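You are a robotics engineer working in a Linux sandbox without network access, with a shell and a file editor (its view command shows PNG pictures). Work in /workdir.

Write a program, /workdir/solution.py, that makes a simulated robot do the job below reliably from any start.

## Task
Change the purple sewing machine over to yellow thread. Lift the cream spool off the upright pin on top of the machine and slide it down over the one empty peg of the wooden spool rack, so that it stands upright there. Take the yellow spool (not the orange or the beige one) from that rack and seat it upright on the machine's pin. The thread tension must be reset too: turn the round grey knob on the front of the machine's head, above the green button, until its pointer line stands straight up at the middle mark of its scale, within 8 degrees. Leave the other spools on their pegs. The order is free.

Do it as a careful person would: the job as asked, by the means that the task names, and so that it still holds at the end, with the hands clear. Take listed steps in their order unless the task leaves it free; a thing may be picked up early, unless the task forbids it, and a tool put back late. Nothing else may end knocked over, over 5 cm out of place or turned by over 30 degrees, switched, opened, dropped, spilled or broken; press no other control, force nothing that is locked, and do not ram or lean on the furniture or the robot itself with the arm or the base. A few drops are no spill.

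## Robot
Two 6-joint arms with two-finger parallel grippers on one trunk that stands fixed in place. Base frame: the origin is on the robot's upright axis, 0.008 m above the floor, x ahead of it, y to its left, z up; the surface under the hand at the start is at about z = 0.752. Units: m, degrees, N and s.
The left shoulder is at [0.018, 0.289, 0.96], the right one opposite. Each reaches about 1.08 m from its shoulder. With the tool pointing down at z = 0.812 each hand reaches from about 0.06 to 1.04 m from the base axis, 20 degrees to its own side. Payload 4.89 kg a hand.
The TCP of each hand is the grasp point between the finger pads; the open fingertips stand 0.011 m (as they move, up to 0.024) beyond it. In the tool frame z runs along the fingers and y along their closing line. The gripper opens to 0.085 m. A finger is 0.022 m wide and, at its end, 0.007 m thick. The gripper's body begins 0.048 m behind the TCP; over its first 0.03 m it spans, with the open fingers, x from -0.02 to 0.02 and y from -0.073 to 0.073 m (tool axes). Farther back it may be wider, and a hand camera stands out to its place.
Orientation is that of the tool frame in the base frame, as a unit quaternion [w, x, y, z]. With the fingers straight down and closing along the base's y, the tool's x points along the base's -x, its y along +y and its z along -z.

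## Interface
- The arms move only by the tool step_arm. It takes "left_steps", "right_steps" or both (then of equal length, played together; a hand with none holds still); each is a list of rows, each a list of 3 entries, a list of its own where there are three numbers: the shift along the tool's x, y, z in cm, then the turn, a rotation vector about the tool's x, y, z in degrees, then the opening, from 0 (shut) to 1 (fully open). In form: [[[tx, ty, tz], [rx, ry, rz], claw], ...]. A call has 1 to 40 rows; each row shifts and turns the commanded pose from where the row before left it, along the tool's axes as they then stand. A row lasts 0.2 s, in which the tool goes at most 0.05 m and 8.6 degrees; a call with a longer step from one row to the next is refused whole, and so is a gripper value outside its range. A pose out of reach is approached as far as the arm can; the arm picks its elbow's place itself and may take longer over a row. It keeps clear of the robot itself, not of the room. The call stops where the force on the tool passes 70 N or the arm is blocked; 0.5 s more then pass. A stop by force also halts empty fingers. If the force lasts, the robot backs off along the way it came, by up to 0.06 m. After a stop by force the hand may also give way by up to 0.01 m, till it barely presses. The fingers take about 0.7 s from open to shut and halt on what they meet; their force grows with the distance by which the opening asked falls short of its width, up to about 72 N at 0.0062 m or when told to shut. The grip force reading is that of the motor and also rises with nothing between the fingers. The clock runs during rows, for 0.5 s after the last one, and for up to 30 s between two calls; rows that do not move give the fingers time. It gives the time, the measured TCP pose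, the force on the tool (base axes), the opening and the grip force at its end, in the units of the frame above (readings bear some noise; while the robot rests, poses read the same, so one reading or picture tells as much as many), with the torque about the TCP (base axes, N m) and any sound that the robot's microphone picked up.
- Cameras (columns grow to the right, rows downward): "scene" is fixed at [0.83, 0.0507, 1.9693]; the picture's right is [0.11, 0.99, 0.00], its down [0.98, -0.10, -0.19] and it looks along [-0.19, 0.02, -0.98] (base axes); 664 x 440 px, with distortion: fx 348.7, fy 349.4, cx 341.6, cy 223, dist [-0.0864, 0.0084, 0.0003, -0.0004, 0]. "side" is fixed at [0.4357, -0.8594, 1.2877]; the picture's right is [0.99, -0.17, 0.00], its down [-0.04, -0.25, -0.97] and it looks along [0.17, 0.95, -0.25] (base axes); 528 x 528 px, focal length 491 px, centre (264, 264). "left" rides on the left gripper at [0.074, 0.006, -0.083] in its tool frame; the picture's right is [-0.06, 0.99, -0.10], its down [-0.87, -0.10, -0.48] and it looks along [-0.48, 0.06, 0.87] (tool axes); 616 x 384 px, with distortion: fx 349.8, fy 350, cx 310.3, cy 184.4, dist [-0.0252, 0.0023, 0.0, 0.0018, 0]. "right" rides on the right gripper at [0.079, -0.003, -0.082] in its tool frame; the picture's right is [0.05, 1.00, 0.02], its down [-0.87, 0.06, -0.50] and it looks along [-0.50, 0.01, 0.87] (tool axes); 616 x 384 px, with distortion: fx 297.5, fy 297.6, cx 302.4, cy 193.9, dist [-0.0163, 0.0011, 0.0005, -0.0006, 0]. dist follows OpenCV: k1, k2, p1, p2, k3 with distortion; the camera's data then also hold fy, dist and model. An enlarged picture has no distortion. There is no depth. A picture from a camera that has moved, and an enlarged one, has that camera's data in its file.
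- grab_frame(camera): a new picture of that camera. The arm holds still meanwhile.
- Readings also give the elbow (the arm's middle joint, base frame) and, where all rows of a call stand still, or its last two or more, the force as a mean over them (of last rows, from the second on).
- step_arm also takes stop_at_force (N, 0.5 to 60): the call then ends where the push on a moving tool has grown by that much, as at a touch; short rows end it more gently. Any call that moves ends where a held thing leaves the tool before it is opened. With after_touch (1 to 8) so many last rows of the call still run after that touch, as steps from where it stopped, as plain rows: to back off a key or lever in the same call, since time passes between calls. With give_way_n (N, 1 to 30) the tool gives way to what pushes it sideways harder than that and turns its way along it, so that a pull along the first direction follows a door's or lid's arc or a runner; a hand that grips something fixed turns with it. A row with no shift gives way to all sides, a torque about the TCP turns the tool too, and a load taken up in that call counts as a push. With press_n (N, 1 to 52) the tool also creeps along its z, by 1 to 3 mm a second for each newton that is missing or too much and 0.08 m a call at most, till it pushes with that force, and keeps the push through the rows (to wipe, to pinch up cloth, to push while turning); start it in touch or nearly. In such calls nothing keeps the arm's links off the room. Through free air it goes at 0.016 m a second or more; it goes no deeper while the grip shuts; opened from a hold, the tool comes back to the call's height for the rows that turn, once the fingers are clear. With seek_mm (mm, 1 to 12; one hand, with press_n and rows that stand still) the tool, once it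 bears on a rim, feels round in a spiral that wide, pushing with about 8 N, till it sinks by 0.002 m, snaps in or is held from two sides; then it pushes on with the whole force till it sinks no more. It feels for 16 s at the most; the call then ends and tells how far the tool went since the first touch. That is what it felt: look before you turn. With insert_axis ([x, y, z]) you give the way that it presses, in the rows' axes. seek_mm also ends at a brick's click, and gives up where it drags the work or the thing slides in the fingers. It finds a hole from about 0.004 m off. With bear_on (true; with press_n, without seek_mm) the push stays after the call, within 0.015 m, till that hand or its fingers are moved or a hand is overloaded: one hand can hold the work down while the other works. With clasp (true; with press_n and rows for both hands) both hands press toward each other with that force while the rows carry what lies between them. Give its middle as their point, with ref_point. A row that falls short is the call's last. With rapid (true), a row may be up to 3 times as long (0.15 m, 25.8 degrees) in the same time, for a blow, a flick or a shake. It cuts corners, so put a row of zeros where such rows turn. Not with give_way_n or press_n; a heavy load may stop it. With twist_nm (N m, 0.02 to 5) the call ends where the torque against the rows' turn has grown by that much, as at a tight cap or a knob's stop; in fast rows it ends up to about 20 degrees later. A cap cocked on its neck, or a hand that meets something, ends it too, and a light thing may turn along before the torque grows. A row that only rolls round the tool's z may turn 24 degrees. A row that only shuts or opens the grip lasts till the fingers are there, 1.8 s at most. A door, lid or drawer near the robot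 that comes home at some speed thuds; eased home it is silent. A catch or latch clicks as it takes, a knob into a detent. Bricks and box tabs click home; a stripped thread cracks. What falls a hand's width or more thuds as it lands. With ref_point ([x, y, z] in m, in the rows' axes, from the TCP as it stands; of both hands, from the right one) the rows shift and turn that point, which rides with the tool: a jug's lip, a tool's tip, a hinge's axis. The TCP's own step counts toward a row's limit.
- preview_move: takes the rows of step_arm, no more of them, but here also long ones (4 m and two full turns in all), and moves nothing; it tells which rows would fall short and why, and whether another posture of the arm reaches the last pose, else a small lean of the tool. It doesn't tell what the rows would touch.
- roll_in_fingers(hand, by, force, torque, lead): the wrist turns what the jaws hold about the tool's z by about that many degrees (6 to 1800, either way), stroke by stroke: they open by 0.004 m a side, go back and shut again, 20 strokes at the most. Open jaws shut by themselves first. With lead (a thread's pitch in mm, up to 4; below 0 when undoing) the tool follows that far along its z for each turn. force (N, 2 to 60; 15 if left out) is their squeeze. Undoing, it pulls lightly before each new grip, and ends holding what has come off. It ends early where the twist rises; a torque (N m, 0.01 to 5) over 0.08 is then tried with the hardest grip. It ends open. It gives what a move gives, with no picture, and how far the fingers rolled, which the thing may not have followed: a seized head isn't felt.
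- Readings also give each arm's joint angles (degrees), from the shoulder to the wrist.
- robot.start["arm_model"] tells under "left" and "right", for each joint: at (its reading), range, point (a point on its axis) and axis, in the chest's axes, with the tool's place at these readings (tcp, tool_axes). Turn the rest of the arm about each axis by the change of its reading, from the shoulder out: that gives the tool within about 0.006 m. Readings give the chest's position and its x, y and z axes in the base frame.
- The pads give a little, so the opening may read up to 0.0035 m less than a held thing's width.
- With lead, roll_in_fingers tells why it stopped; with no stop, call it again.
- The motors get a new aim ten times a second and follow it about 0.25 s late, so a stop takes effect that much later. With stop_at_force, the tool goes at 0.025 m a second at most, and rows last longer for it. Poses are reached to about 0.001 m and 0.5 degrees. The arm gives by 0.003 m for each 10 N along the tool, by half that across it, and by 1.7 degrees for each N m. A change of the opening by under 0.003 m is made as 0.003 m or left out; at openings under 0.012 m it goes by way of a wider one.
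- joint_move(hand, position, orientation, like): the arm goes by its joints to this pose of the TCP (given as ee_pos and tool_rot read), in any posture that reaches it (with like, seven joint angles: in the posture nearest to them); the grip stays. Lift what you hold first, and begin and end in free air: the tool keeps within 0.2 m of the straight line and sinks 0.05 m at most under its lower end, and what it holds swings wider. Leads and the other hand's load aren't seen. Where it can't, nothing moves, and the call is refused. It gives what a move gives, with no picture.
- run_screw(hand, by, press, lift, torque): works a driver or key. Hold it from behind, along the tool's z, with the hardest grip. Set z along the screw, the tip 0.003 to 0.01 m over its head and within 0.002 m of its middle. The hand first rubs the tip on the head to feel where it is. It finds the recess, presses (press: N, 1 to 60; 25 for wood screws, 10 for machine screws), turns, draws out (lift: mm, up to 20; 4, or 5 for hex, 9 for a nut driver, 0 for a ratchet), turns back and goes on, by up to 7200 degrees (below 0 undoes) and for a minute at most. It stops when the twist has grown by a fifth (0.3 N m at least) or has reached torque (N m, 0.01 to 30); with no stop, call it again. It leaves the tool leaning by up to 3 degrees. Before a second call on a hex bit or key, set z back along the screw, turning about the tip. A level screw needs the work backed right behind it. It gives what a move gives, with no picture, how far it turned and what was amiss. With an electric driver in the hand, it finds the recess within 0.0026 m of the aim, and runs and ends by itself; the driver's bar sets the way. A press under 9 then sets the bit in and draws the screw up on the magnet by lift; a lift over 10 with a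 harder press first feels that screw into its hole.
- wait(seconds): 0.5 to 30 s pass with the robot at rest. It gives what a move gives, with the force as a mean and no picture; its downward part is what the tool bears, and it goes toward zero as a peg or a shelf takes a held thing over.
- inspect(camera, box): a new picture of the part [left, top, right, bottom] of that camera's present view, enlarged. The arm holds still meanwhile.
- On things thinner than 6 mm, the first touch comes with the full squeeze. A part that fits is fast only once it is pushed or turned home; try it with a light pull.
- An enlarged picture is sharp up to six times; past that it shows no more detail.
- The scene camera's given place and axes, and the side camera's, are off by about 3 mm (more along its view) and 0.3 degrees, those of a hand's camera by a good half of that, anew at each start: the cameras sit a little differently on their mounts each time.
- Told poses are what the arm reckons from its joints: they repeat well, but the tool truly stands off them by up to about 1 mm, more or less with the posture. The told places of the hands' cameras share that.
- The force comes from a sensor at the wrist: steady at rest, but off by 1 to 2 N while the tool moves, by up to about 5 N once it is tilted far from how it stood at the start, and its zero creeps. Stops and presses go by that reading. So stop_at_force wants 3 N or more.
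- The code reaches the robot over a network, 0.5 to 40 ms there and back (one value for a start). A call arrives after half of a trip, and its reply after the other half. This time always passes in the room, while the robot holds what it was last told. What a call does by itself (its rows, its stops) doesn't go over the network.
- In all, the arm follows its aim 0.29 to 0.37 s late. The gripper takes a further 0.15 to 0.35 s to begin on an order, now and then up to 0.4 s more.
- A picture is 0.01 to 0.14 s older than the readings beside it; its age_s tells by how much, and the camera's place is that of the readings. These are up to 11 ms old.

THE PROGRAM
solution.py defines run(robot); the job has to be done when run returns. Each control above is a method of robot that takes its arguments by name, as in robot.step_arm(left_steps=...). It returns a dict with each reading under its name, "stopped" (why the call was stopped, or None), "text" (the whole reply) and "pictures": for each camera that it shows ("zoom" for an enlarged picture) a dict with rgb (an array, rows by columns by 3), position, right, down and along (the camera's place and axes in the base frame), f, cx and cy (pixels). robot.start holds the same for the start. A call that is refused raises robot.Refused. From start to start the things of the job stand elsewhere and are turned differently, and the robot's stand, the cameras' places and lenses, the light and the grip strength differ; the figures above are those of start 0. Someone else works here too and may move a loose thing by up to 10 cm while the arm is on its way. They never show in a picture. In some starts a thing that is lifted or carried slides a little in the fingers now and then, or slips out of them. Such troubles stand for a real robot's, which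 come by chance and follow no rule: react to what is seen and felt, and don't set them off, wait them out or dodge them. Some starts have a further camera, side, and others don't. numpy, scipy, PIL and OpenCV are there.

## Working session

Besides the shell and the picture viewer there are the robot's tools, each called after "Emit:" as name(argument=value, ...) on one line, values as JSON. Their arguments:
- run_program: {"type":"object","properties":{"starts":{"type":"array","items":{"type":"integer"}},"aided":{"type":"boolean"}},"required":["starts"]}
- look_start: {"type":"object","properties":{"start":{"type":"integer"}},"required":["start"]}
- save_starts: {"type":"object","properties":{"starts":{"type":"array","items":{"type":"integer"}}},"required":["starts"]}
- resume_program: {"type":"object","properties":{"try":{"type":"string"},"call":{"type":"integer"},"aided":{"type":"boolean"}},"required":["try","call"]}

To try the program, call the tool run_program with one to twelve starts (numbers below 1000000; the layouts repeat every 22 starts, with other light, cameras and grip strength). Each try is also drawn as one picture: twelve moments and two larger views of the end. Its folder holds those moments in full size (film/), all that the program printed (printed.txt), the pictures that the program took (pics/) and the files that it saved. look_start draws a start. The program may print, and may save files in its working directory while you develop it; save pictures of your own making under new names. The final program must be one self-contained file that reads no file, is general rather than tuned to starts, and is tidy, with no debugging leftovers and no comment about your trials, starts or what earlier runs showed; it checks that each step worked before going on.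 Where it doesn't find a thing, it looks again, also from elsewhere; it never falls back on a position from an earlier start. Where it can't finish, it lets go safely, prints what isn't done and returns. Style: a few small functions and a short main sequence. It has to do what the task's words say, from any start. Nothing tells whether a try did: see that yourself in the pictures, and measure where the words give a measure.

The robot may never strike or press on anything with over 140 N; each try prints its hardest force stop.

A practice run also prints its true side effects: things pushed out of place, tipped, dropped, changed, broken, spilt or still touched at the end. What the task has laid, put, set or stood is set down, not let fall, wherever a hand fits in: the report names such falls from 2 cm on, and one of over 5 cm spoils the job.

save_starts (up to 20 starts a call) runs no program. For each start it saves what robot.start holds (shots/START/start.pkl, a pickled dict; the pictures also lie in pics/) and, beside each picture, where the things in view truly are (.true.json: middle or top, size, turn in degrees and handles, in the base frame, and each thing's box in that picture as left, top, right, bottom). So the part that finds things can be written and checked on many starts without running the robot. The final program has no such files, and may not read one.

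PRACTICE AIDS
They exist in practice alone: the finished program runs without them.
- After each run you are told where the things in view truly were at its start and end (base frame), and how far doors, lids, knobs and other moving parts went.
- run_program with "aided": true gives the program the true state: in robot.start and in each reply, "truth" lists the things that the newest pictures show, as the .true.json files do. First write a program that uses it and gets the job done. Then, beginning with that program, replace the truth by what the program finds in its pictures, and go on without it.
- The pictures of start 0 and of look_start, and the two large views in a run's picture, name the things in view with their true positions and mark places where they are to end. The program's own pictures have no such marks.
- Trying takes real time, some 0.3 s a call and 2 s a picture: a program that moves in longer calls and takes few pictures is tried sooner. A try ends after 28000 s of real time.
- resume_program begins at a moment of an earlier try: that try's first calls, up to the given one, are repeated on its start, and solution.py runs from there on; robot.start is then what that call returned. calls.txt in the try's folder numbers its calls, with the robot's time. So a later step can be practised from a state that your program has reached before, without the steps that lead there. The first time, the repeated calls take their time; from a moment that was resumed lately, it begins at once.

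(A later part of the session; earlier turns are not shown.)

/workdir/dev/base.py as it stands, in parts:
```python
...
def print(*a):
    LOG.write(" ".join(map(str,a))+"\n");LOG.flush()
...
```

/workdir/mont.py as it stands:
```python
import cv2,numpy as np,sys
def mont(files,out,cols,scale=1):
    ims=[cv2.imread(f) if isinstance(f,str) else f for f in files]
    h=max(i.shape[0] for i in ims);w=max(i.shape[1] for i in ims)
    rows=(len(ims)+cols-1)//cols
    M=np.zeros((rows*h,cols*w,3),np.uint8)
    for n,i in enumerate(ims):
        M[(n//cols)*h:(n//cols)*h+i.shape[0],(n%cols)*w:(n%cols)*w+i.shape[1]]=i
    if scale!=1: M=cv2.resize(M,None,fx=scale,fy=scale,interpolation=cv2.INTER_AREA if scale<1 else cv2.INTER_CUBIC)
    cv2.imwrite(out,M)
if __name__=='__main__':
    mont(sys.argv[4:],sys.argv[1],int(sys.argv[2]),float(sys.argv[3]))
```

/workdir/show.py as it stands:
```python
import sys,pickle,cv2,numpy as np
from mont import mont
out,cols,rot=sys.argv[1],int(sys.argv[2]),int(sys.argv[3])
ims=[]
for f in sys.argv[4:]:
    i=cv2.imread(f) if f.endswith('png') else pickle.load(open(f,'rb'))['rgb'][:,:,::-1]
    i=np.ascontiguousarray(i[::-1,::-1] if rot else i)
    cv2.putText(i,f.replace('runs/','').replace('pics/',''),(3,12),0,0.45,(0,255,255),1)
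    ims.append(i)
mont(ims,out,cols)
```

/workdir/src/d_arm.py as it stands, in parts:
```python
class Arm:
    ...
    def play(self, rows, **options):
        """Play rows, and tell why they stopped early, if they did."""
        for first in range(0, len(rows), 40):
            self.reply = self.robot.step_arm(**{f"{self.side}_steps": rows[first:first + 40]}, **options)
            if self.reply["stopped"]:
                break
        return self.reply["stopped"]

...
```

Emit:
run_program(starts=[22,23,25,26,27,28,31,32], aided=true)

```text
start 22: the program ran to its end; ended at 116 s after 111 calls; force stops 0; side effects: spool cream on the floor; spool cream was dropped, not set down; picture: runs/009_start22/film.png
truly, at the start (base frame, m): cream thread spool middle [0.994, 0.03, 1.025], turned -90.0 degrees; free rack peg top [0.428, 0.217, 0.763], turned -90.0 degrees; yellow thread spool middle [0.498, -0.13, 0.821], turned 65.0 degrees; spool pin top [0.994, 0.03, 0.998], turned -90.0 degrees; tension dial middle [0.937, 0.237, 0.94], turned to -38.0 degrees (shut -40.0, open 40.0); teal thread spool middle [0.496, 0.218, 0.821], turned 169.0 degrees; orange thread spool middle [0.498, -0.072, 0.821], turned -6.0 degrees; red thread spool middle [0.498, -0.014, 0.821], turned -43.0 degrees; blue thread spool middle [0.497, 0.16, 0.821], turned -154.0 degrees
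truly, at the end (base frame, m): cream thread spool middle [-0.362, 0.11, 0.006], turned 93.0 degrees; free rack peg top [0.429, 0.217, 0.763], turned -89.0 degrees; yellow thread spool middle [0.994, 0.03, 1.025], turned -4.0 degrees; spool pin top [0.994, 0.03, 0.998], turned -90.0 degrees; tension dial middle [0.937, 0.237, 0.94], turned to -38.0 degrees (shut -40.0, open 40.0); needle button middle [0.941, 0.147, 0.952], slid to -0.0 (shut 0.0, open 0.003); thread take-up middle [0.937, 0.213, 0.933], slid to -0.0 (shut -0.002, open 0.036); speed control middle [0.934, 0.07, 0.952], slid to 0.0 (shut -0.032, open 0.032); start-stop button middle [0.944, 0.242, 0.872], slid to -0.0 (shut 0.0, open 0.003); presser foot lever middle [1.027, 0.291, 0.872], turned to -0.0 degrees (shut 0.0, open 50.0); needle bar middle [0.982, 0.245, 0.815], slid to -0.0 (shut -0.001, open 0.033); ruler foot middle [0.997, 0.245, 0.81], slid to -0.0 (shut 0.0, open 0.011); winder spindle middle [0.977, -0.13, 0.999], turned to 0.0 degrees (shut 0.0, open 360.0); floral quilt middle [0.974, 0.287, 0.754], its own corners [[0.727, 0.604, 0.755], [0.657, 0.041, 0.755], [1.221, -0.029, 0.755], [1.291, 0.534, 0.755]], 100% lying open; curl template middle [0.998, 0.241, 0.759], turned 34.0 degrees; bobbin winder lever middle [0.973, -0.164, 1.008], turned to 0.0 degrees (shut 0.0, open 35.0)
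truly, parts that move: tension dial turns from -40 (shut) to 40 (open) degrees: -38 at the start, -38 to -38 on the way, -38 at the end; needle button slides from 0 (shut) to 3 (open) mm: -0 at the start, -0 to -0 on the way, -0 at the end; speed control slides from -32 (shut) to 32 (open) mm: 0 at the start, 0 to 0 on the way, 0 at the end; winder spindle turns from 0 (shut) to 360 (open) degrees: 0 at the start, 0 to 0 on the way, 0 at the end; start-stop button slides from 0 (shut) to 3 (open) mm: -0 at the start, -0 to -0 on the way, -0 at the end; bobbin winder lever turns from 0 (shut) to 35 (open) degrees: 0 at the start, 0 to 0 on the way, 0 at the end; reset button slides from 0 (shut) to 3 (open) mm: -0 at the start, -0 to -0 on the way, -0 at the end; needle light button slides from 0 (shut) to 3 (open) mm: -0 at the start, -0 to -0 on the way, -0 at the end

start 23: the program ran to its end; ended at 135 s after 117 calls; force stops 0; side effects: none; picture: runs/009_start23/film.png
truly, at the start (base frame, m): cream thread spool middle [0.981, 0.039, 1.024], turned -87.0 degrees; free rack peg top [0.483, 0.159, 0.763], turned -84.0 degrees; yellow thread spool middle [0.589, -0.179, 0.82], turned -38.0 degrees; spool pin top [0.981, 0.039, 0.997], turned -87.0 degrees; tension dial middle [0.912, 0.243, 0.939], turned to -38.0 degrees (shut -40.0, open 40.0)
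truly, at the end (base frame, m): cream thread spool middle [0.483, 0.158, 0.79], turned -120.0 degrees; free rack peg top [0.483, 0.159, 0.763], turned -84.0 degrees; yellow thread spool middle [0.98, 0.038, 1.024], turned -95.0 degrees; spool pin top [0.981, 0.039, 0.997], turned -87.0 degrees; tension dial middle [0.912, 0.243, 0.939], turned to -38.0 degrees (shut -40.0, open 40.0); thread take-up middle [0.914, 0.219, 0.932], slid to -0.0 (shut -0.002, open 0.036); needle button middle [0.921, 0.153, 0.951], slid to -0.0 (shut 0.0, open 0.003); speed control middle [0.919, 0.076, 0.951], slid to 0.0 (shut -0.032, open 0.032); start-stop button middle [0.919, 0.248, 0.871], slid to -0.0 (shut 0.0, open 0.003); presser foot lever middle [0.999, 0.302, 0.871], turned to -0.0 degrees (shut 0.0, open 50.0); needle bar middle [0.957, 0.253, 0.814], slid to -0.0 (shut -0.001, open 0.033); ruler foot middle [0.971, 0.254, 0.809], slid to -0.0 (shut 0.0, open 0.011); winder spindle middle [0.972, -0.122, 0.998], turned to 0.0 degrees (shut 0.0, open 360.0); floral quilt middle [0.947, 0.295, 0.753], its own corners [[0.683, 0.598, 0.754], [0.644, 0.031, 0.754], [1.211, -0.008, 0.754], [1.249, 0.559, 0.754]], 100% lying open; curl template middle [0.973, 0.25, 0.758], turned 37.0 degrees; teal thread spool middle [0.55, 0.166, 0.82], turned 175.0 degrees
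truly, parts that move: tension dial turns from -40 (shut) to 40 (open) degrees: -38 at the start, -38 to -38 on the way, -38 at the end; speed control slides from -32 (shut) to 32 (open) mm: 0 at the start, 0 to 0 on the way, 0 at the end; needle button slides from 0 (shut) to 3 (open) mm: -0 at the start, -0 to -0 on the way, -0 at the end; winder spindle turns from 0 (shut) to 360 (open) degrees: 0 at the start, 0 to 0 on the way, 0 at the end; bobbin winder lever turns from 0 (shut) to 35 (open) degrees: 0 at the start, 0 to 0 on the way, 0 at the end; thread take-up slides from -2 (shut) to 36 (open) mm: -0 at the start, -0 to -0 on the way, -0 at the end; start-stop button slides from 0 (shut) to 3 (open) mm: -0 at the start, -0 to -0 on the way, -0 at the end; reset button slides from 0 (shut) to 3 (open) mm: -0 at the start, -0 to -0 on the way, -0 at the end

start 25: the program ran to its end; ended at 127 s after 114 calls; force stops 0; side effects: none; picture: runs/009_start25/film.png
truly, at the start (base frame, m): cream thread spool middle [0.876, -0.09, 1.027], turned -95.0 degrees; free rack peg top [0.343, -0.036, 0.765], turned -81.0 degrees; yellow thread spool middle [0.463, -0.369, 0.823], turned 7.0 degrees; spool pin top [0.876, -0.09, 1.0], turned -95.0 degrees; tension dial middle [0.837, 0.121, 0.942], turned to -38.0 degrees (shut -40.0, open 40.0); teal thread spool middle [0.41, -0.025, 0.823], turned 178.0 degrees
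truly, at the end (base frame, m): cream thread spool middle [0.345, -0.034, 0.793], turned -154.0 degrees; free rack peg top [0.346, -0.035, 0.765], turned -82.0 degrees; yellow thread spool middle [0.875, -0.09, 1.027], turned -68.0 degrees; spool pin top [0.876, -0.09, 1.0], turned -95.0 degrees; tension dial middle [0.837, 0.121, 0.942], turned to -38.0 degrees (shut -40.0, open 40.0); needle button middle [0.833, 0.031, 0.954], slid to -0.0 (shut 0.0, open 0.003); thread take-up middle [0.836, 0.097, 0.934], slid to -0.0 (shut -0.002, open 0.036); speed control middle [0.82, -0.045, 0.954], slid to 0.0 (shut -0.032, open 0.032); start-stop button middle [0.845, 0.125, 0.874], slid to -0.0 (shut 0.0, open 0.003); presser foot lever middle [0.932, 0.167, 0.874], turned to -0.0 degrees (shut 0.0, open 50.0); needle bar middle [0.883, 0.125, 0.817], slid to -0.0 (shut -0.001, open 0.033); ruler foot middle [0.897, 0.124, 0.812], slid to -0.0 (shut 0.0, open 0.011); spent reel middle [0.521, -0.589, 0.778], turned -119.0 degrees; spent reel middle [0.512, -0.612, 0.778], turned -119.0 degrees; scrap bowl middle [0.514, -0.6, 0.778], turned -119.0 degrees; winder spindle middle [0.845, -0.248, 1.0], turned to 0.0 degrees (shut 0.0, open 360.0)
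truly, parts that move: tension dial turns from -40 (shut) to 40 (open) degrees: -38 at the start, -38 to -38 on the way, -38 at the end; needle button slides from 0 (shut) to 3 (open) mm: -0 at the start, -0 to -0 on the way, -0 at the end; speed control slides from -32 (shut) to 32 (open) mm: 0 at the start, 0 to 0 on the way, 0 at the end; start-stop button slides from 0 (shut) to 3 (open) mm: -0 at the start, -0 to -0 on the way, -0 at the end; winder spindle turns from 0 (shut) to 360 (open) degrees: 0 at the start, 0 to 0 on the way, 0 at the end; thread take-up slides from -2 (shut) to 36 (open) mm: -0 at the start, -0 to -0 on the way, -0 at the end; bobbin winder lever turns from 0 (shut) to 35 (open) degrees: 0 at the start, 0 to 0 on the way, 0 at the end; reset button slides from 0 (shut) to 3 (open) mm: -0 at the start, -0 to -0 on the way, -0 at the end

start 26: the program ran to its end; ended at 129 s after 114 calls; force stops 0; side effects: none; picture: runs/009_start26/film.png
truly, at the start (base frame, m): cream thread spool middle [0.888, -0.035, 1.032], turned -90.0 degrees; free rack peg top [0.416, 0.001, 0.771], turned -98.0 degrees; yellow thread spool middle [0.437, -0.353, 0.828], turned -91.0 degrees; spool pin top [0.888, -0.035, 1.005], turned -90.0 degrees; tension dial middle [0.83, 0.172, 0.947], turned to -38.0 degrees (shut -40.0, open 40.0); teal thread spool middle [0.484, -0.008, 0.828], turned 161.0 degrees; orange thread spool middle [0.445, -0.296, 0.828], turned -14.0 degrees; red thread spool middle [0.452, -0.238, 0.828], turned -51.0 degrees; blue thread spool middle [0.476, -0.066, 0.828], turned -162.0 degrees; pink thread spool middle [0.46, -0.181, 0.828], turned -88.0 degrees
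truly, at the end (base frame, m): cream thread spool middle [0.416, 0.001, 0.798], turned -135.0 degrees; free rack peg top [0.416, 0.001, 0.771], turned -97.0 degrees; yellow thread spool middle [0.887, -0.035, 1.032], turned -145.0 degrees; spool pin top [0.888, -0.035, 1.005], turned -90.0 degrees; tension dial middle [0.83, 0.172, 0.947], turned to -38.0 degrees (shut -40.0, open 40.0); thread take-up middle [0.831, 0.148, 0.94], slid to -0.0 (shut -0.002, open 0.036); needle button middle [0.834, 0.082, 0.959], slid to -0.0 (shut 0.0, open 0.003); speed control middle [0.828, 0.005, 0.959], slid to 0.0 (shut -0.032, open 0.032); start-stop button middle [0.837, 0.177, 0.879], slid to -0.0 (shut 0.0, open 0.003); presser foot lever middle [0.92, 0.226, 0.879], turned to -0.0 degrees (shut 0.0, open 50.0); needle bar middle [0.875, 0.179, 0.823], slid to -0.0 (shut -0.001, open 0.033); ruler foot middle [0.89, 0.179, 0.818], slid to -0.0 (shut 0.0, open 0.011); spent reel middle [0.59, -0.584, 0.782], turned -36.0 degrees; scrap bowl middle [0.602, -0.593, 0.783], turned -36.0 degrees; spent reel middle [0.615, -0.597, 0.782], turned -36.0 degrees; winder spindle middle [0.871, -0.195, 1.006], turned to 0.0 degrees (shut 0.0, open 360.0)
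truly, parts that move: tension dial turns from -40 (shut) to 40 (open) degrees: -38 at the start, -38 to -38 on the way, -38 at the end; needle button slides from 0 (shut) to 3 (open) mm: -0 at the start, -0 to -0 on the way, -0 at the end; speed control slides from -32 (shut) to 32 (open) mm: 0 at the start, 0 to 0 on the way, 0 at the end; thread take-up slides from -2 (shut) to 36 (open) mm: -0 at the start, -0 to -0 on the way, -0 at the end; winder spindle turns from 0 (shut) to 360 (open) degrees: 0 at the start, 0 to 0 on the way, 0 at the end; bobbin winder lever turns from 0 (shut) to 35 (open) degrees: 0 at the start, 0 to 0 on the way, 0 at the end; start-stop button slides from 0 (shut) to 3 (open) mm: -0 at the start, -0 to -0 on the way, -0 at the end; presser foot lever turns from 0 (shut) to 50 (open) degrees: -0 at the start, -0 to -0 on the way, -0 at the end

start 27: the program ran to its end; ended at 128 s after 116 calls; force stops 0; side effects: none; picture: runs/009_start27/film.png
truly, at the start (base frame, m): cream thread spool middle [0.953, 0.051, 1.039], turned -90.0 degrees; free rack peg top [0.479, 0.085, 0.778], turned -95.0 degrees; yellow thread spool middle [0.514, -0.268, 0.835], turned 20.0 degrees; spool pin top [0.953, 0.051, 1.012], turned -90.0 degrees; tension dial middle [0.894, 0.257, 0.954], turned to -38.0 degrees (shut -40.0, open 40.0)
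truly, at the end (base frame, m): cream thread spool middle [0.48, 0.085, 0.805], turned -139.0 degrees; free rack peg top [0.48, 0.085, 0.778], turned -96.0 degrees; yellow thread spool middle [0.952, 0.05, 1.039], turned -35.0 degrees; spool pin top [0.953, 0.051, 1.012], turned -90.0 degrees; tension dial middle [0.894, 0.257, 0.954], turned to -38.0 degrees (shut -40.0, open 40.0); needle button middle [0.899, 0.167, 0.966], slid to -0.0 (shut 0.0, open 0.003); thread take-up middle [0.895, 0.233, 0.947], slid to -0.0 (shut -0.002, open 0.036); speed control middle [0.893, 0.09, 0.966], slid to 0.0 (shut -0.032, open 0.032); start-stop button middle [0.902, 0.262, 0.886], slid to -0.0 (shut 0.0, open 0.003); presser foot lever middle [0.984, 0.312, 0.886], turned to -0.0 degrees (shut 0.0, open 50.0); needle bar middle [0.94, 0.266, 0.829], slid to -0.0 (shut -0.001, open 0.033); ruler foot middle [0.954, 0.266, 0.824], slid to -0.0 (shut 0.0, open 0.011); winder spindle middle [0.936, -0.109, 1.013], turned to 0.0 degrees (shut 0.0, open 360.0); floral quilt middle [0.931, 0.308, 0.768], its own corners [[0.683, 0.623, 0.769], [0.616, 0.059, 0.769], [1.18, -0.007, 0.769], [1.247, 0.557, 0.769]], 100% lying open; curl template middle [0.955, 0.261, 0.773], turned 34.0 degrees; bobbin winder lever middle [0.933, -0.143, 1.022], turned to 0.0 degrees (shut 0.0, open 35.0)
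truly, parts that move: tension dial turns from -40 (shut) to 40 (open) degrees: -38 at the start, -38 to -38 on the way, -38 at the end; needle button slides from 0 (shut) to 3 (open) mm: -0 at the start, -0 to -0 on the way, -0 at the end; speed control slides from -32 (shut) to 32 (open) mm: 0 at the start, 0 to 0 on the way, 0 at the end; winder spindle turns from 0 (shut) to 360 (open) degrees: 0 at the start, 0 to 0 on the way, 0 at the end; start-stop button slides from 0 (shut) to 3 (open) mm: -0 at the start, -0 to -0 on the way, -0 at the end; bobbin winder lever turns from 0 (shut) to 35 (open) degrees: 0 at the start, 0 to 0 on the way, 0 at the end; reset button slides from 0 (shut) to 3 (open) mm: -0 at the start, -0 to -0 on the way, -0 at the end; needle light button slides from 0 (shut) to 3 (open) mm: -0 at the start, -0 to -0 on the way, -0 at the end

start 28: the program ran to its end; ended at 131 s after 114 calls; force stops 0; side effects: none; picture: runs/009_start28/film.png
truly, at the start (base frame, m): cream thread spool middle [0.874, -0.085, 1.031], turned -92.0 degrees; free rack peg top [0.412, -0.039, 0.77], turned -97.0 degrees; yellow thread spool middle [0.439, -0.393, 0.827], turned 86.0 degrees; spool pin top [0.874, -0.085, 1.004], turned -92.0 degrees; tension dial middle [0.823, 0.124, 0.946], turned to -38.0 degrees (shut -40.0, open 40.0)
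truly, at the end (base frame, m): cream thread spool middle [0.413, -0.039, 0.797], turned -139.0 degrees; free rack peg top [0.412, -0.039, 0.77], turned -97.0 degrees; yellow thread spool middle [0.873, -0.085, 1.031], turned 32.0 degrees; spool pin top [0.874, -0.085, 1.004], turned -92.0 degrees; tension dial middle [0.823, 0.124, 0.946], turned to -38.0 degrees (shut -40.0, open 40.0); thread take-up middle [0.823, 0.1, 0.939], slid to -0.0 (shut -0.002, open 0.036); needle button middle [0.825, 0.034, 0.958], slid to -0.0 (shut 0.0, open 0.003); speed control middle [0.816, -0.043, 0.958], slid to 0.0 (shut -0.032, open 0.032); start-stop button middle [0.831, 0.129, 0.878], slid to -0.0 (shut 0.0, open 0.003); presser foot lever middle [0.915, 0.175, 0.878], turned to -0.0 degrees (shut 0.0, open 50.0); needle bar middle [0.869, 0.13, 0.821], slid to -0.0 (shut -0.001, open 0.033); ruler foot middle [0.883, 0.13, 0.816], slid to -0.0 (shut 0.0, open 0.011); spent reel middle [0.534, -0.584, 0.781], turned -91.0 degrees; scrap bowl middle [0.531, -0.571, 0.785], turned -91.0 degrees; winder spindle middle [0.852, -0.244, 1.005], turned to 0.0 degrees (shut 0.0, open 360.0); floral quilt middle [0.862, 0.173, 0.76], its own corners [[0.625, 0.497, 0.761], [0.538, -0.064, 0.761], [1.099, -0.152, 0.761], [1.186, 0.41, 0.761]], 100% lying open
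truly, parts that move: tension dial turns from -40 (shut) to 40 (open) degrees: -38 at the start, -38 to -38 on the way, -38 at the end; speed control slides from -32 (shut) to 32 (open) mm: 0 at the start, 0 to 0 on the way, 0 at the end; needle button slides from 0 (shut) to 3 (open) mm: -0 at the start, -0 to -0 on the way, -0 at the end; thread take-up slides from -2 (shut) to 36 (open) mm: -0 at the start, -0 to -0 on the way, -0 at the end; winder spindle turns from 0 (shut) to 360 (open) degrees: 0 at the start, 0 to 0 on the way, 0 at the end; bobbin winder lever turns from 0 (shut) to 35 (open) degrees: 0 at the start, 0 to 0 on the way, 0 at the end; start-stop button slides from 0 (shut) to 3 (open) mm: -0 at the start, -0 to -0 on the way, -0 at the end; reset button slides from 0 (shut) to 3 (open) mm: -0 at the start, -0 to -0 on the way, -0 at the end

start 31: the program ran to its end; ended at 124 s after 115 calls; force stops 0; side effects: none; picture: runs/009_start31/film.png
truly, at the start (base frame, m): cream thread spool middle [0.88, 0.126, 1.042], turned -83.0 degrees; free rack peg top [0.326, 0.389, 0.78], turned -73.0 degrees; yellow thread spool middle [0.495, 0.077, 0.838], turned 128.0 degrees; spool pin top [0.88, 0.126, 1.014], turned -83.0 degrees; tension dial middle [0.798, 0.325, 0.956], turned to -38.0 degrees (shut -40.0, open 40.0)
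truly, at the end (base frame, m): cream thread spool middle [0.33, 0.391, 0.808], turned -146.0 degrees; free rack peg top [0.33, 0.39, 0.78], turned -73.0 degrees; yellow thread spool middle [0.88, 0.127, 1.042], turned 52.0 degrees; spool pin top [0.88, 0.126, 1.014], turned -83.0 degrees; tension dial middle [0.798, 0.325, 0.956], turned to -38.0 degrees (shut -40.0, open 40.0); thread take-up middle [0.802, 0.301, 0.949], slid to -0.0 (shut -0.002, open 0.036); needle button middle [0.813, 0.236, 0.968], slid to -0.0 (shut 0.0, open 0.003); speed control middle [0.816, 0.159, 0.968], slid to 0.0 (shut -0.032, open 0.032); start-stop button middle [0.805, 0.331, 0.888], slid to -0.0 (shut 0.0, open 0.003); presser foot lever middle [0.881, 0.39, 0.888], turned to -0.0 degrees (shut 0.0, open 50.0); needle bar middle [0.842, 0.338, 0.832], slid to -0.0 (shut -0.001, open 0.033); ruler foot middle [0.857, 0.34, 0.827], slid to -0.0 (shut 0.0, open 0.011); winder spindle middle [0.882, -0.034, 1.015], turned to 0.0 degrees (shut 0.0, open 360.0); pink thread spool middle [0.445, 0.244, 0.838], turned -63.0 degrees; red thread spool middle [0.463, 0.189, 0.838], turned -26.0 degrees; floral quilt middle [0.829, 0.379, 0.771], its own corners [[0.546, 0.664, 0.772], [0.544, 0.096, 0.772], [1.112, 0.095, 0.772], [1.114, 0.663, 0.772]], 100% lying open
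truly, parts that move: tension dial turns from -40 (shut) to 40 (open) degrees: -38 at the start, -38 to -38 on the way, -38 at the end; needle button slides from 0 (shut) to 3 (open) mm: -0 at the start, -0 to -0 on the way, -0 at the end; speed control slides from -32 (shut) to 32 (open) mm: 0 at the start, 0 to 0 on the way, 0 at the end; winder spindle turns from 0 (shut) to 360 (open) degrees: 0 at the start, 0 to 0 on the way, 0 at the end; bobbin winder lever turns from 0 (shut) to 35 (open) degrees: 0 at the start, 0 to 0 on the way, 0 at the end; start-stop button slides from 0 (shut) to 3 (open) mm: -0 at the start, -0 to -0 on the way, -0 at the end; reset button slides from 0 (shut) to 3 (open) mm: -0 at the start, -0 to -0 on the way, -0 at the end; needle bar slides from -1 (shut) to 33 (open) mm: -0 at the start, -0 to -0 on the way, -0 at the end

start 32: the program ran to its end; ended at 124 s after 114 calls; force stops 0; side effects: none; picture: runs/009_start32/film.png
truly, at the start (base frame, m): cream thread spool middle [0.874, 0.141, 1.025], turned -84.0 degrees; free rack peg top [0.343, 0.145, 0.764], turned -72.0 degrees; yellow thread spool middle [0.514, -0.166, 0.821], turned 69.0 degrees; spool pin top [0.874, 0.141, 0.998], turned -84.0 degrees; tension dial middle [0.794, 0.34, 0.94], turned to -38.0 degrees (shut -40.0, open 40.0)
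truly, at the end (base frame, m): cream thread spool middle [0.345, 0.145, 0.791], turned -152.0 degrees; free rack peg top [0.345, 0.145, 0.764], turned -72.0 degrees; yellow thread spool middle [0.873, 0.14, 1.025], turned 1.0 degrees; spool pin top [0.874, 0.141, 0.998], turned -84.0 degrees; tension dial middle [0.794, 0.34, 0.94], turned to -38.0 degrees (shut -40.0, open 40.0); needle button middle [0.808, 0.251, 0.952], slid to -0.0 (shut 0.0, open 0.003); thread take-up middle [0.797, 0.317, 0.933], slid to -0.0 (shut -0.002, open 0.036); speed control middle [0.81, 0.174, 0.952], slid to 0.0 (shut -0.032, open 0.032); start-stop button middle [0.801, 0.346, 0.872], slid to -0.0 (shut 0.0, open 0.003); presser foot lever middle [0.878, 0.404, 0.872], turned to -0.0 degrees (shut 0.0, open 50.0); needle bar middle [0.838, 0.353, 0.816], slid to -0.0 (shut -0.001, open 0.033); ruler foot middle [0.852, 0.355, 0.811], slid to -0.0 (shut 0.0, open 0.011); winder spindle middle [0.874, -0.02, 0.999], turned to 0.0 degrees (shut 0.0, open 360.0); floral quilt middle [0.825, 0.394, 0.754], its own corners [[0.545, 0.682, 0.755], [0.538, 0.114, 0.755], [1.106, 0.107, 0.755], [1.113, 0.675, 0.755]], 100% lying open; curl template middle [0.854, 0.351, 0.759], turned 40.0 degrees; bobbin winder lever middle [0.875, -0.054, 1.008], turned to 0.0 degrees (shut 0.0, open 35.0)
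truly, parts that move: tension dial turns from -40 (shut) to 40 (open) degrees: -38 at the start, -38 to -38 on the way, -38 at the end; needle button slides from 0 (shut) to 3 (open) mm: -0 at the start, -0 to -0 on the way, -0 at the end; speed control slides from -32 (shut) to 32 (open) mm: 0 at the start, 0 to 0 on the way, 0 at the end; winder spindle turns from 0 (shut) to 360 (open) degrees: 0 at the start, 0 to 0 on the way, 0 at the end; start-stop button slides from 0 (shut) to 3 (open) mm: -0 at the start, -0 to -0 on the way, -0 at the end; bobbin winder lever turns from 0 (shut) to 35 (open) degrees: 0 at the start, 0 to 0 on the way, 0 at the end; thread take-up slides from -2 (shut) to 36 (open) mm: -0 at the start, -0 to -0 on the way, -0 at the end; reset button slides from 0 (shut) to 3 (open) mm: -0 at the start, -0 to -0 on the way, -0 at the end
```

```bash
cd /workdir && for s in 22 23 25 26 27 28 31 32; do echo -n "== $s "; grep "^ERR" runs/009_start$s/log.txt | python -c "
import sys,re
print(re.sub(r'\s+',' ',re.sub(r'-?\d+\.\d*',lambda m:'%.1f'%float(m.group()),sys.stdin.read().replace('ERR','|').replace('[','').replace(']','').replace(\"'\",''))))"; done; sed -n '/## between/,/TROUBLE/p' runs/009_start22/log.txt | grep -v "^pic\|^  " | sed 's/step_arm //; s/ q \[[^]]*\]//' | cut -c1-200 | head -16; for s in 23 25 26 27 28 31 32; do grep -o "gap 0.0[0-3][0-9]*" runs/009_start$s/log.txt | cut -c8- | uniq | tr '\n' ' '; grep -c seek runs/009_start$s/log.txt; done
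```

```text
== 22 | reach 0.5 0.0 0.8 (left, 80), (right, 80), (left, 92), (right, 92) | rack 13 0.2 -0.4 0.9 1.9 0.1 -1.6 | machine 1.7 -1.5 -0.8 | close 1.8 -1.1 -0.5 | TROUBLE the left hand did not arrive (out of reach) | close 2.6 0.4 -1.3 | seat 42 1.0 -2.0 92.0 1 | seated -1.0 -1.0 29.0 | button 7.7 3.6 -69.4 
== 23 | reach 0.5 -0.0 0.8 (left, 80), (right, 80), (left, 92), (right, 92) | rack 13 4.9 1.4 -2.3 2.5 -1.4 0.4 | machine 4.3 -1.4 1.3 | close 1.9 -0.2 1.0 | seat 50 0.0 10.0 92.0 11 | seated -2.0 2.0 54.0 | close 0.9 -0.0 -0.3 | seat 42 5.0 -1.0 94.0 0 | seated -1.0 -1.0 27.0 | button 9.9 4.4 -65.8 
== 25 | reach 0.4 -0.2 0.8 (right, 80), (right, 92) | rack 13 -0.2 -1.0 -2.4 1.6 -4.2 -0.7 | machine 4.5 2.3 -0.3 | close 5.1 2.3 -0.6 | seat 50 -2.0 3.0 91.0 0 | seated 0.0 1.0 28.0 | close -0.5 -3.1 -1.1 | seat 50 7.0 2.0 90.0 1 | seated -1.0 0.0 27.0 | button 11.0 7.7 -68.9 
== 26 | reach 0.4 -0.2 0.8 (left, 80), (right, 80), (left, 92), (right, 92) | rack 13 -1.1 -0.7 -0.2 -1.2 -0.8 1.3 | machine -1.1 -0.1 -0.2 | close -0.4 0.1 0.1 | seat 50 -2.0 -1.0 93.0 1 | seated -1.0 1.0 28.0 | close 2.5 -1.4 -1.1 | seat 50 0.0 0.0 93.0 0 | seated -2.0 0.0 28.0 | button 5.3 5.2 -68.6 
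== 27 | reach 0.5 -0.1 0.8 (left, 80), (right, 80), (left, 92), (right, 92) | rack 13 0.8 -1.9 -5.0 -0.1 -2.9 0.1 | machine 0.2 -4.0 -0.7 | close 2.1 -2.5 -1.4 | seat 50 -1.0 1.0 89.0 0 | seated 0.0 0.0 27.0 | close 0.7 2.8 -0.5 | seat 42 -4.0 -4.0 92.0 0 | seated -1.0 -1.0 27.0 | button 9.7 2.8 -70.5 
== 28 | reach 0.4 -0.2 0.8 (left, 80), (right, 80), (right, 92) | rack 13 2.3 1.1 1.4 1.6 2.0 1.0 | machine 1.9 1.1 1.3 | close 1.9 1.1 0.8 | seat 50 1.0 5.0 95.0 2 | seated -1.0 1.0 43.0 | close 0.3 -0.5 1.0 | seat 50 3.0 1.0 94.0 0 | seated -1.0 0.0 28.0 | button -9.8 -407.9 -48.6 
== 31 | reach 0.4 0.2 0.8 (left, 80), (right, 80), (left, 92) | rack 13 0.7 -2.1 -2.6 0.5 -2.0 -3.3 | machine 1.8 -2.6 -3.5 | close 2.2 -2.4 -3.3 | seat 50 0.0 5.0 96.0 2 | seated 0.0 1.0 39.0 | close 3.1 1.7 -0.2 | seat 50 -2.0 -4.0 90.0 0 | seated 1.0 1.0 28.0 | button 8.4 3.7 -70.4 
== 32 | reach 0.4 -0.0 0.8 (left, 80), (right, 80), (left, 92), (right, 92) | rack 13 2.0 0.4 -0.1 1.7 0.3 1.1 | machine -0.1 -0.6 1.8 | close 0.6 -0.2 1.2 | seat 50 1.0 0.0 94.0 0 | seated 1.0 0.0 33.0 | close 0.1 -0.3 -0.7 | seat 50 2.0 0.0 95.0 1 | seated 0.0 -1.0 28.0 | button 6.2 6.0 -66.7 
## between
left {} t 37.7 [0.9958, 0.0289, 1.0361] F [1.8, 1.1, -1.3] gap 0.0304 None | ["left joints allow a turn about the tool's z of: [170.0, -170.0]"]
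## held
left {} t 41.2 [0.9961, 0.0289, 1.1024] F [1.6, 0.0, -2.3] gap 0.0304 None | ["left joints allow a turn about the tool's z of: [170.0, -170.0]"]
## peg
left {} t 45.6 [0.4289, 0.3364, 1.0765] F [0.4, -1.3, -1.4] gap 0.0296 None | ["left joints allow a turn about the tool's z of: [70.0, -270.0]"]
left {} t 47.3 [0.4296, 0.3372, 0.916] F [-0.4, -0.9, -0.7] gap 0.0296 None | ["left joints allow a turn about the tool's z of: [70.0, -270.0]"]
left {} t 48.4 [0.3806, 0.3071, 0.9292] F [1.0, -0.1, -1.4] gap 0.0296 None | ["left joints allow a turn about the tool's z of: [70.0, -270.0]"]
left {} t 49.5 [0.3294, 0.2917, 0.9078] F [0.7, -1.3, -0.9] gap 0.0296 None | ["left joints allow a turn about the tool's z of: [60.0, -20.0]"]
left {} t 50.4 [0.3461, 0.2791, 0.9011] F [0.1, -0.2, -1.3] gap 0.0296 None | ["left hand out of reach, approached as far as the arm can: row 1 (row 1: the arm would meet the robot's body; short by 0.
ERR TROUBLE the left hand did not arrive (out of reach)
## between
right {} t 68.7 [0.5011, -0.1306, 0.8323] F [2.5, -0.3, -0.1] gap 0.0304 None | ["right joints allow a turn about the tool's z of: [250.0, -100.0]"]
## held
right {} t 72.0 [0.5012, -0.1295, 0.8973] F [2.8, 0.0, -0.9] gap 0.0304 None | ["right joints allow a turn about the tool's z of: [250.0, -100.0]"]
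## peg
295 293 304 295 1
293 312 0
296 3 0
304 314 307 0
295 291 304 301 0
297 292 308 297 1
304 3 0
```

View /workdir/runs/009_start22/film.png

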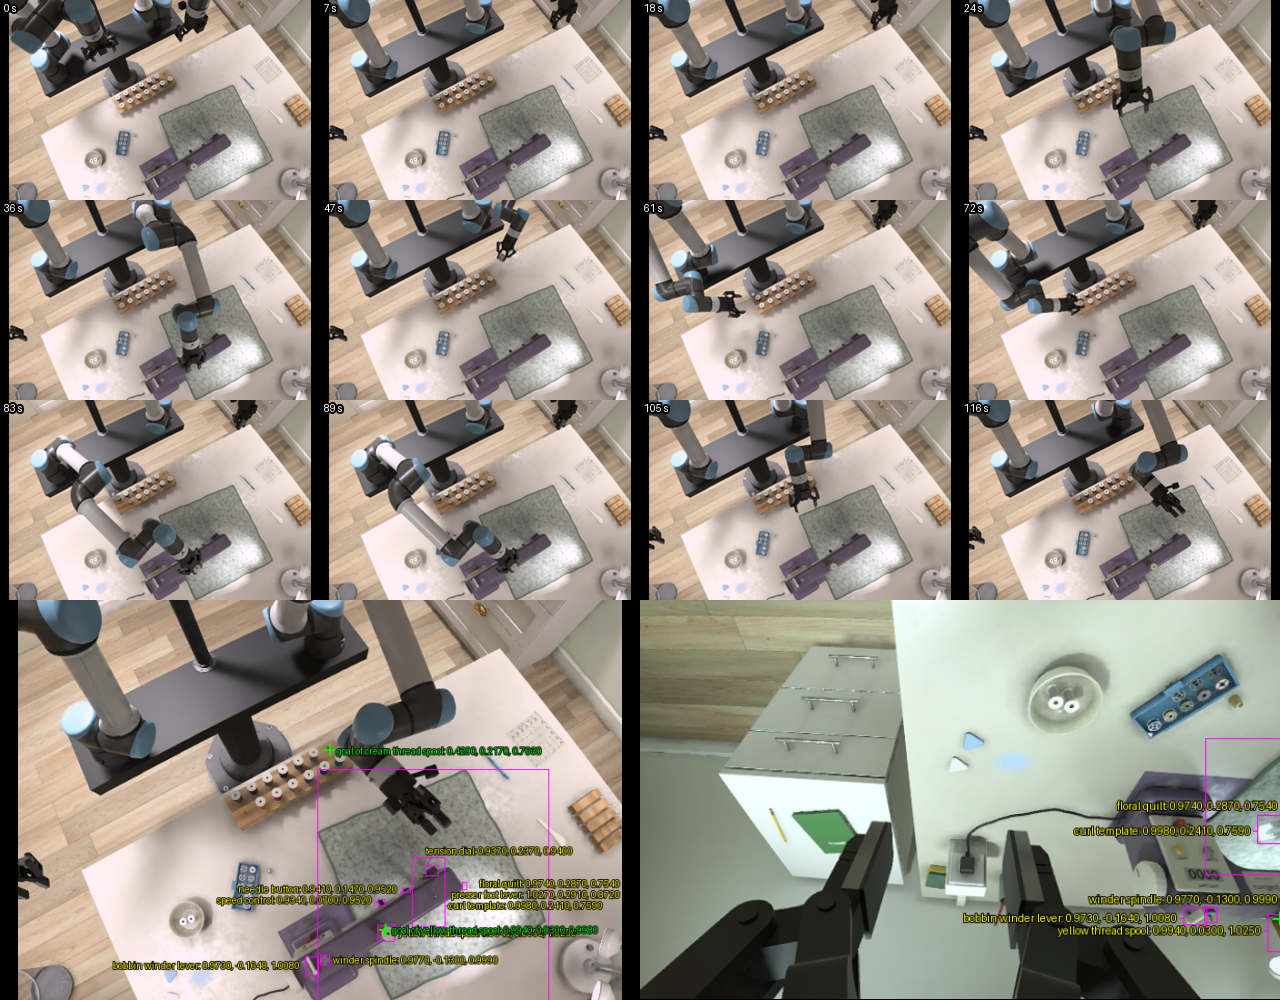

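```bash
cd /workdir && for s in 23 28 31 32; do echo == $s; grep -m1 -A5 "ERR seat " runs/009_start$s/log.txt | grep -v "^pic" | sed 's/step_arm //; s/ q \[[^]]*\]//; s/| \[.*//' | cut -c1-260; done; ls runs/009_start28/*.pkl | xargs -n1 basename | tail -10 | tr '\n' ' '; R=runs/009_start; python show.py my/a.png 3 1 ${R}23/p025* ${R}23/p026* ${R}28/p026* ${R}31/p026* ${R}28/p044* ${R}28/p046*  ${R}28/p049* ${R}28/p048* ${R}23/p050*
```

```text
== 23
ERR seat 50 [ 0. 10. 92.] 11
left {} t 52.1 [0.4879, 0.1506, 0.8601] F [0.0, -1.0, 1.0] gap 0.0293 None 
left {'stop_at_force': 4} t 55.0 [0.4877, 0.1516, 0.8421] F [0.1, -1.1, 1.4] gap 0.0293 stopped in row 12 (left hand): the force on the tool changed by as much as was asked; the commanded pose now lies on the row's line, as far along as the tool got | 
left {'press_n': 6, 'seek_mm': 9} t 63.1 [0.4858, 0.153, 0.8279] F [-1.1, -0.9, 3.2] gap 0.0293 stopped in row 3 (left hand): it sank and bears again, or is held from two sides; the commanded pose is now the measured one | 
ERR seated [-2.  2. 54.]
== 28
ERR seat 50 [ 1.  5. 95.] 2
left {} t 53.6 [0.4134, -0.0435, 0.8701] F [1.3, -0.4, -0.7] gap 0.0291 None 
left {'stop_at_force': 4} t 59.4 [0.4134, -0.0429, 0.8235] F [1.1, -0.8, -0.7] gap 0.0291 stopped in row 26 (left hand): the force on the tool changed by as much as was asked; the commanded pose now lies on the row's line, as far along as the tool got | 
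ERR seated [-1.  1. 43.]
left {} t 61.1 [0.4133, -0.0429, 0.8236] F [1.4, -0.4, -0.4] gap 0.044 None 
== 31
ERR seat 50 [ 0.  5. 96.] 2
left {} t 48.0 [0.3271, 0.3818, 0.876] F [0.1, -2.3, 1.7] gap 0.0292 None 
left {'stop_at_force': 4} t 54.1 [0.3271, 0.3821, 0.8254] F [-0.3, -3.6, 1.7] gap 0.0292 stopped in row 28 (left hand): the force on the tool changed by as much as was asked; the commanded pose now lies on the row's line, as far along as the tool got | 
ERR seated [ 0.  1. 39.]
left {} t 55.8 [0.3264, 0.3828, 0.8256] F [-2.8, -2.9, 2.6] gap 0.0444 None 
== 32
ERR seat 50 [ 1.  0. 94.] 0
left {} t 48.4 [0.3435, 0.1452, 0.8635] F [-1.3, -1.0, -0.1] gap 0.03 None 
left {'stop_at_force': 4} t 56.5 [0.3436, 0.1454, 0.81] F [-1.2, -0.8, -0.1] gap 0.03 None 
ERR seated [ 1.  0. 33.]
left {} t 58.2 [0.3434, 0.1454, 0.8088] F [-1.7, -1.4, 0.4] gap 0.0445 None 
p043_held_right.pkl p044_button_left.pkl p045_button_left.pkl p046_button_left.pkl p047_knob_left.pkl p048_knob_zoom.pkl p049_knob_left.pkl p050_knob_zoom.pkl p051_knob_left.pkl p052_knob_zoom.pkl 
```

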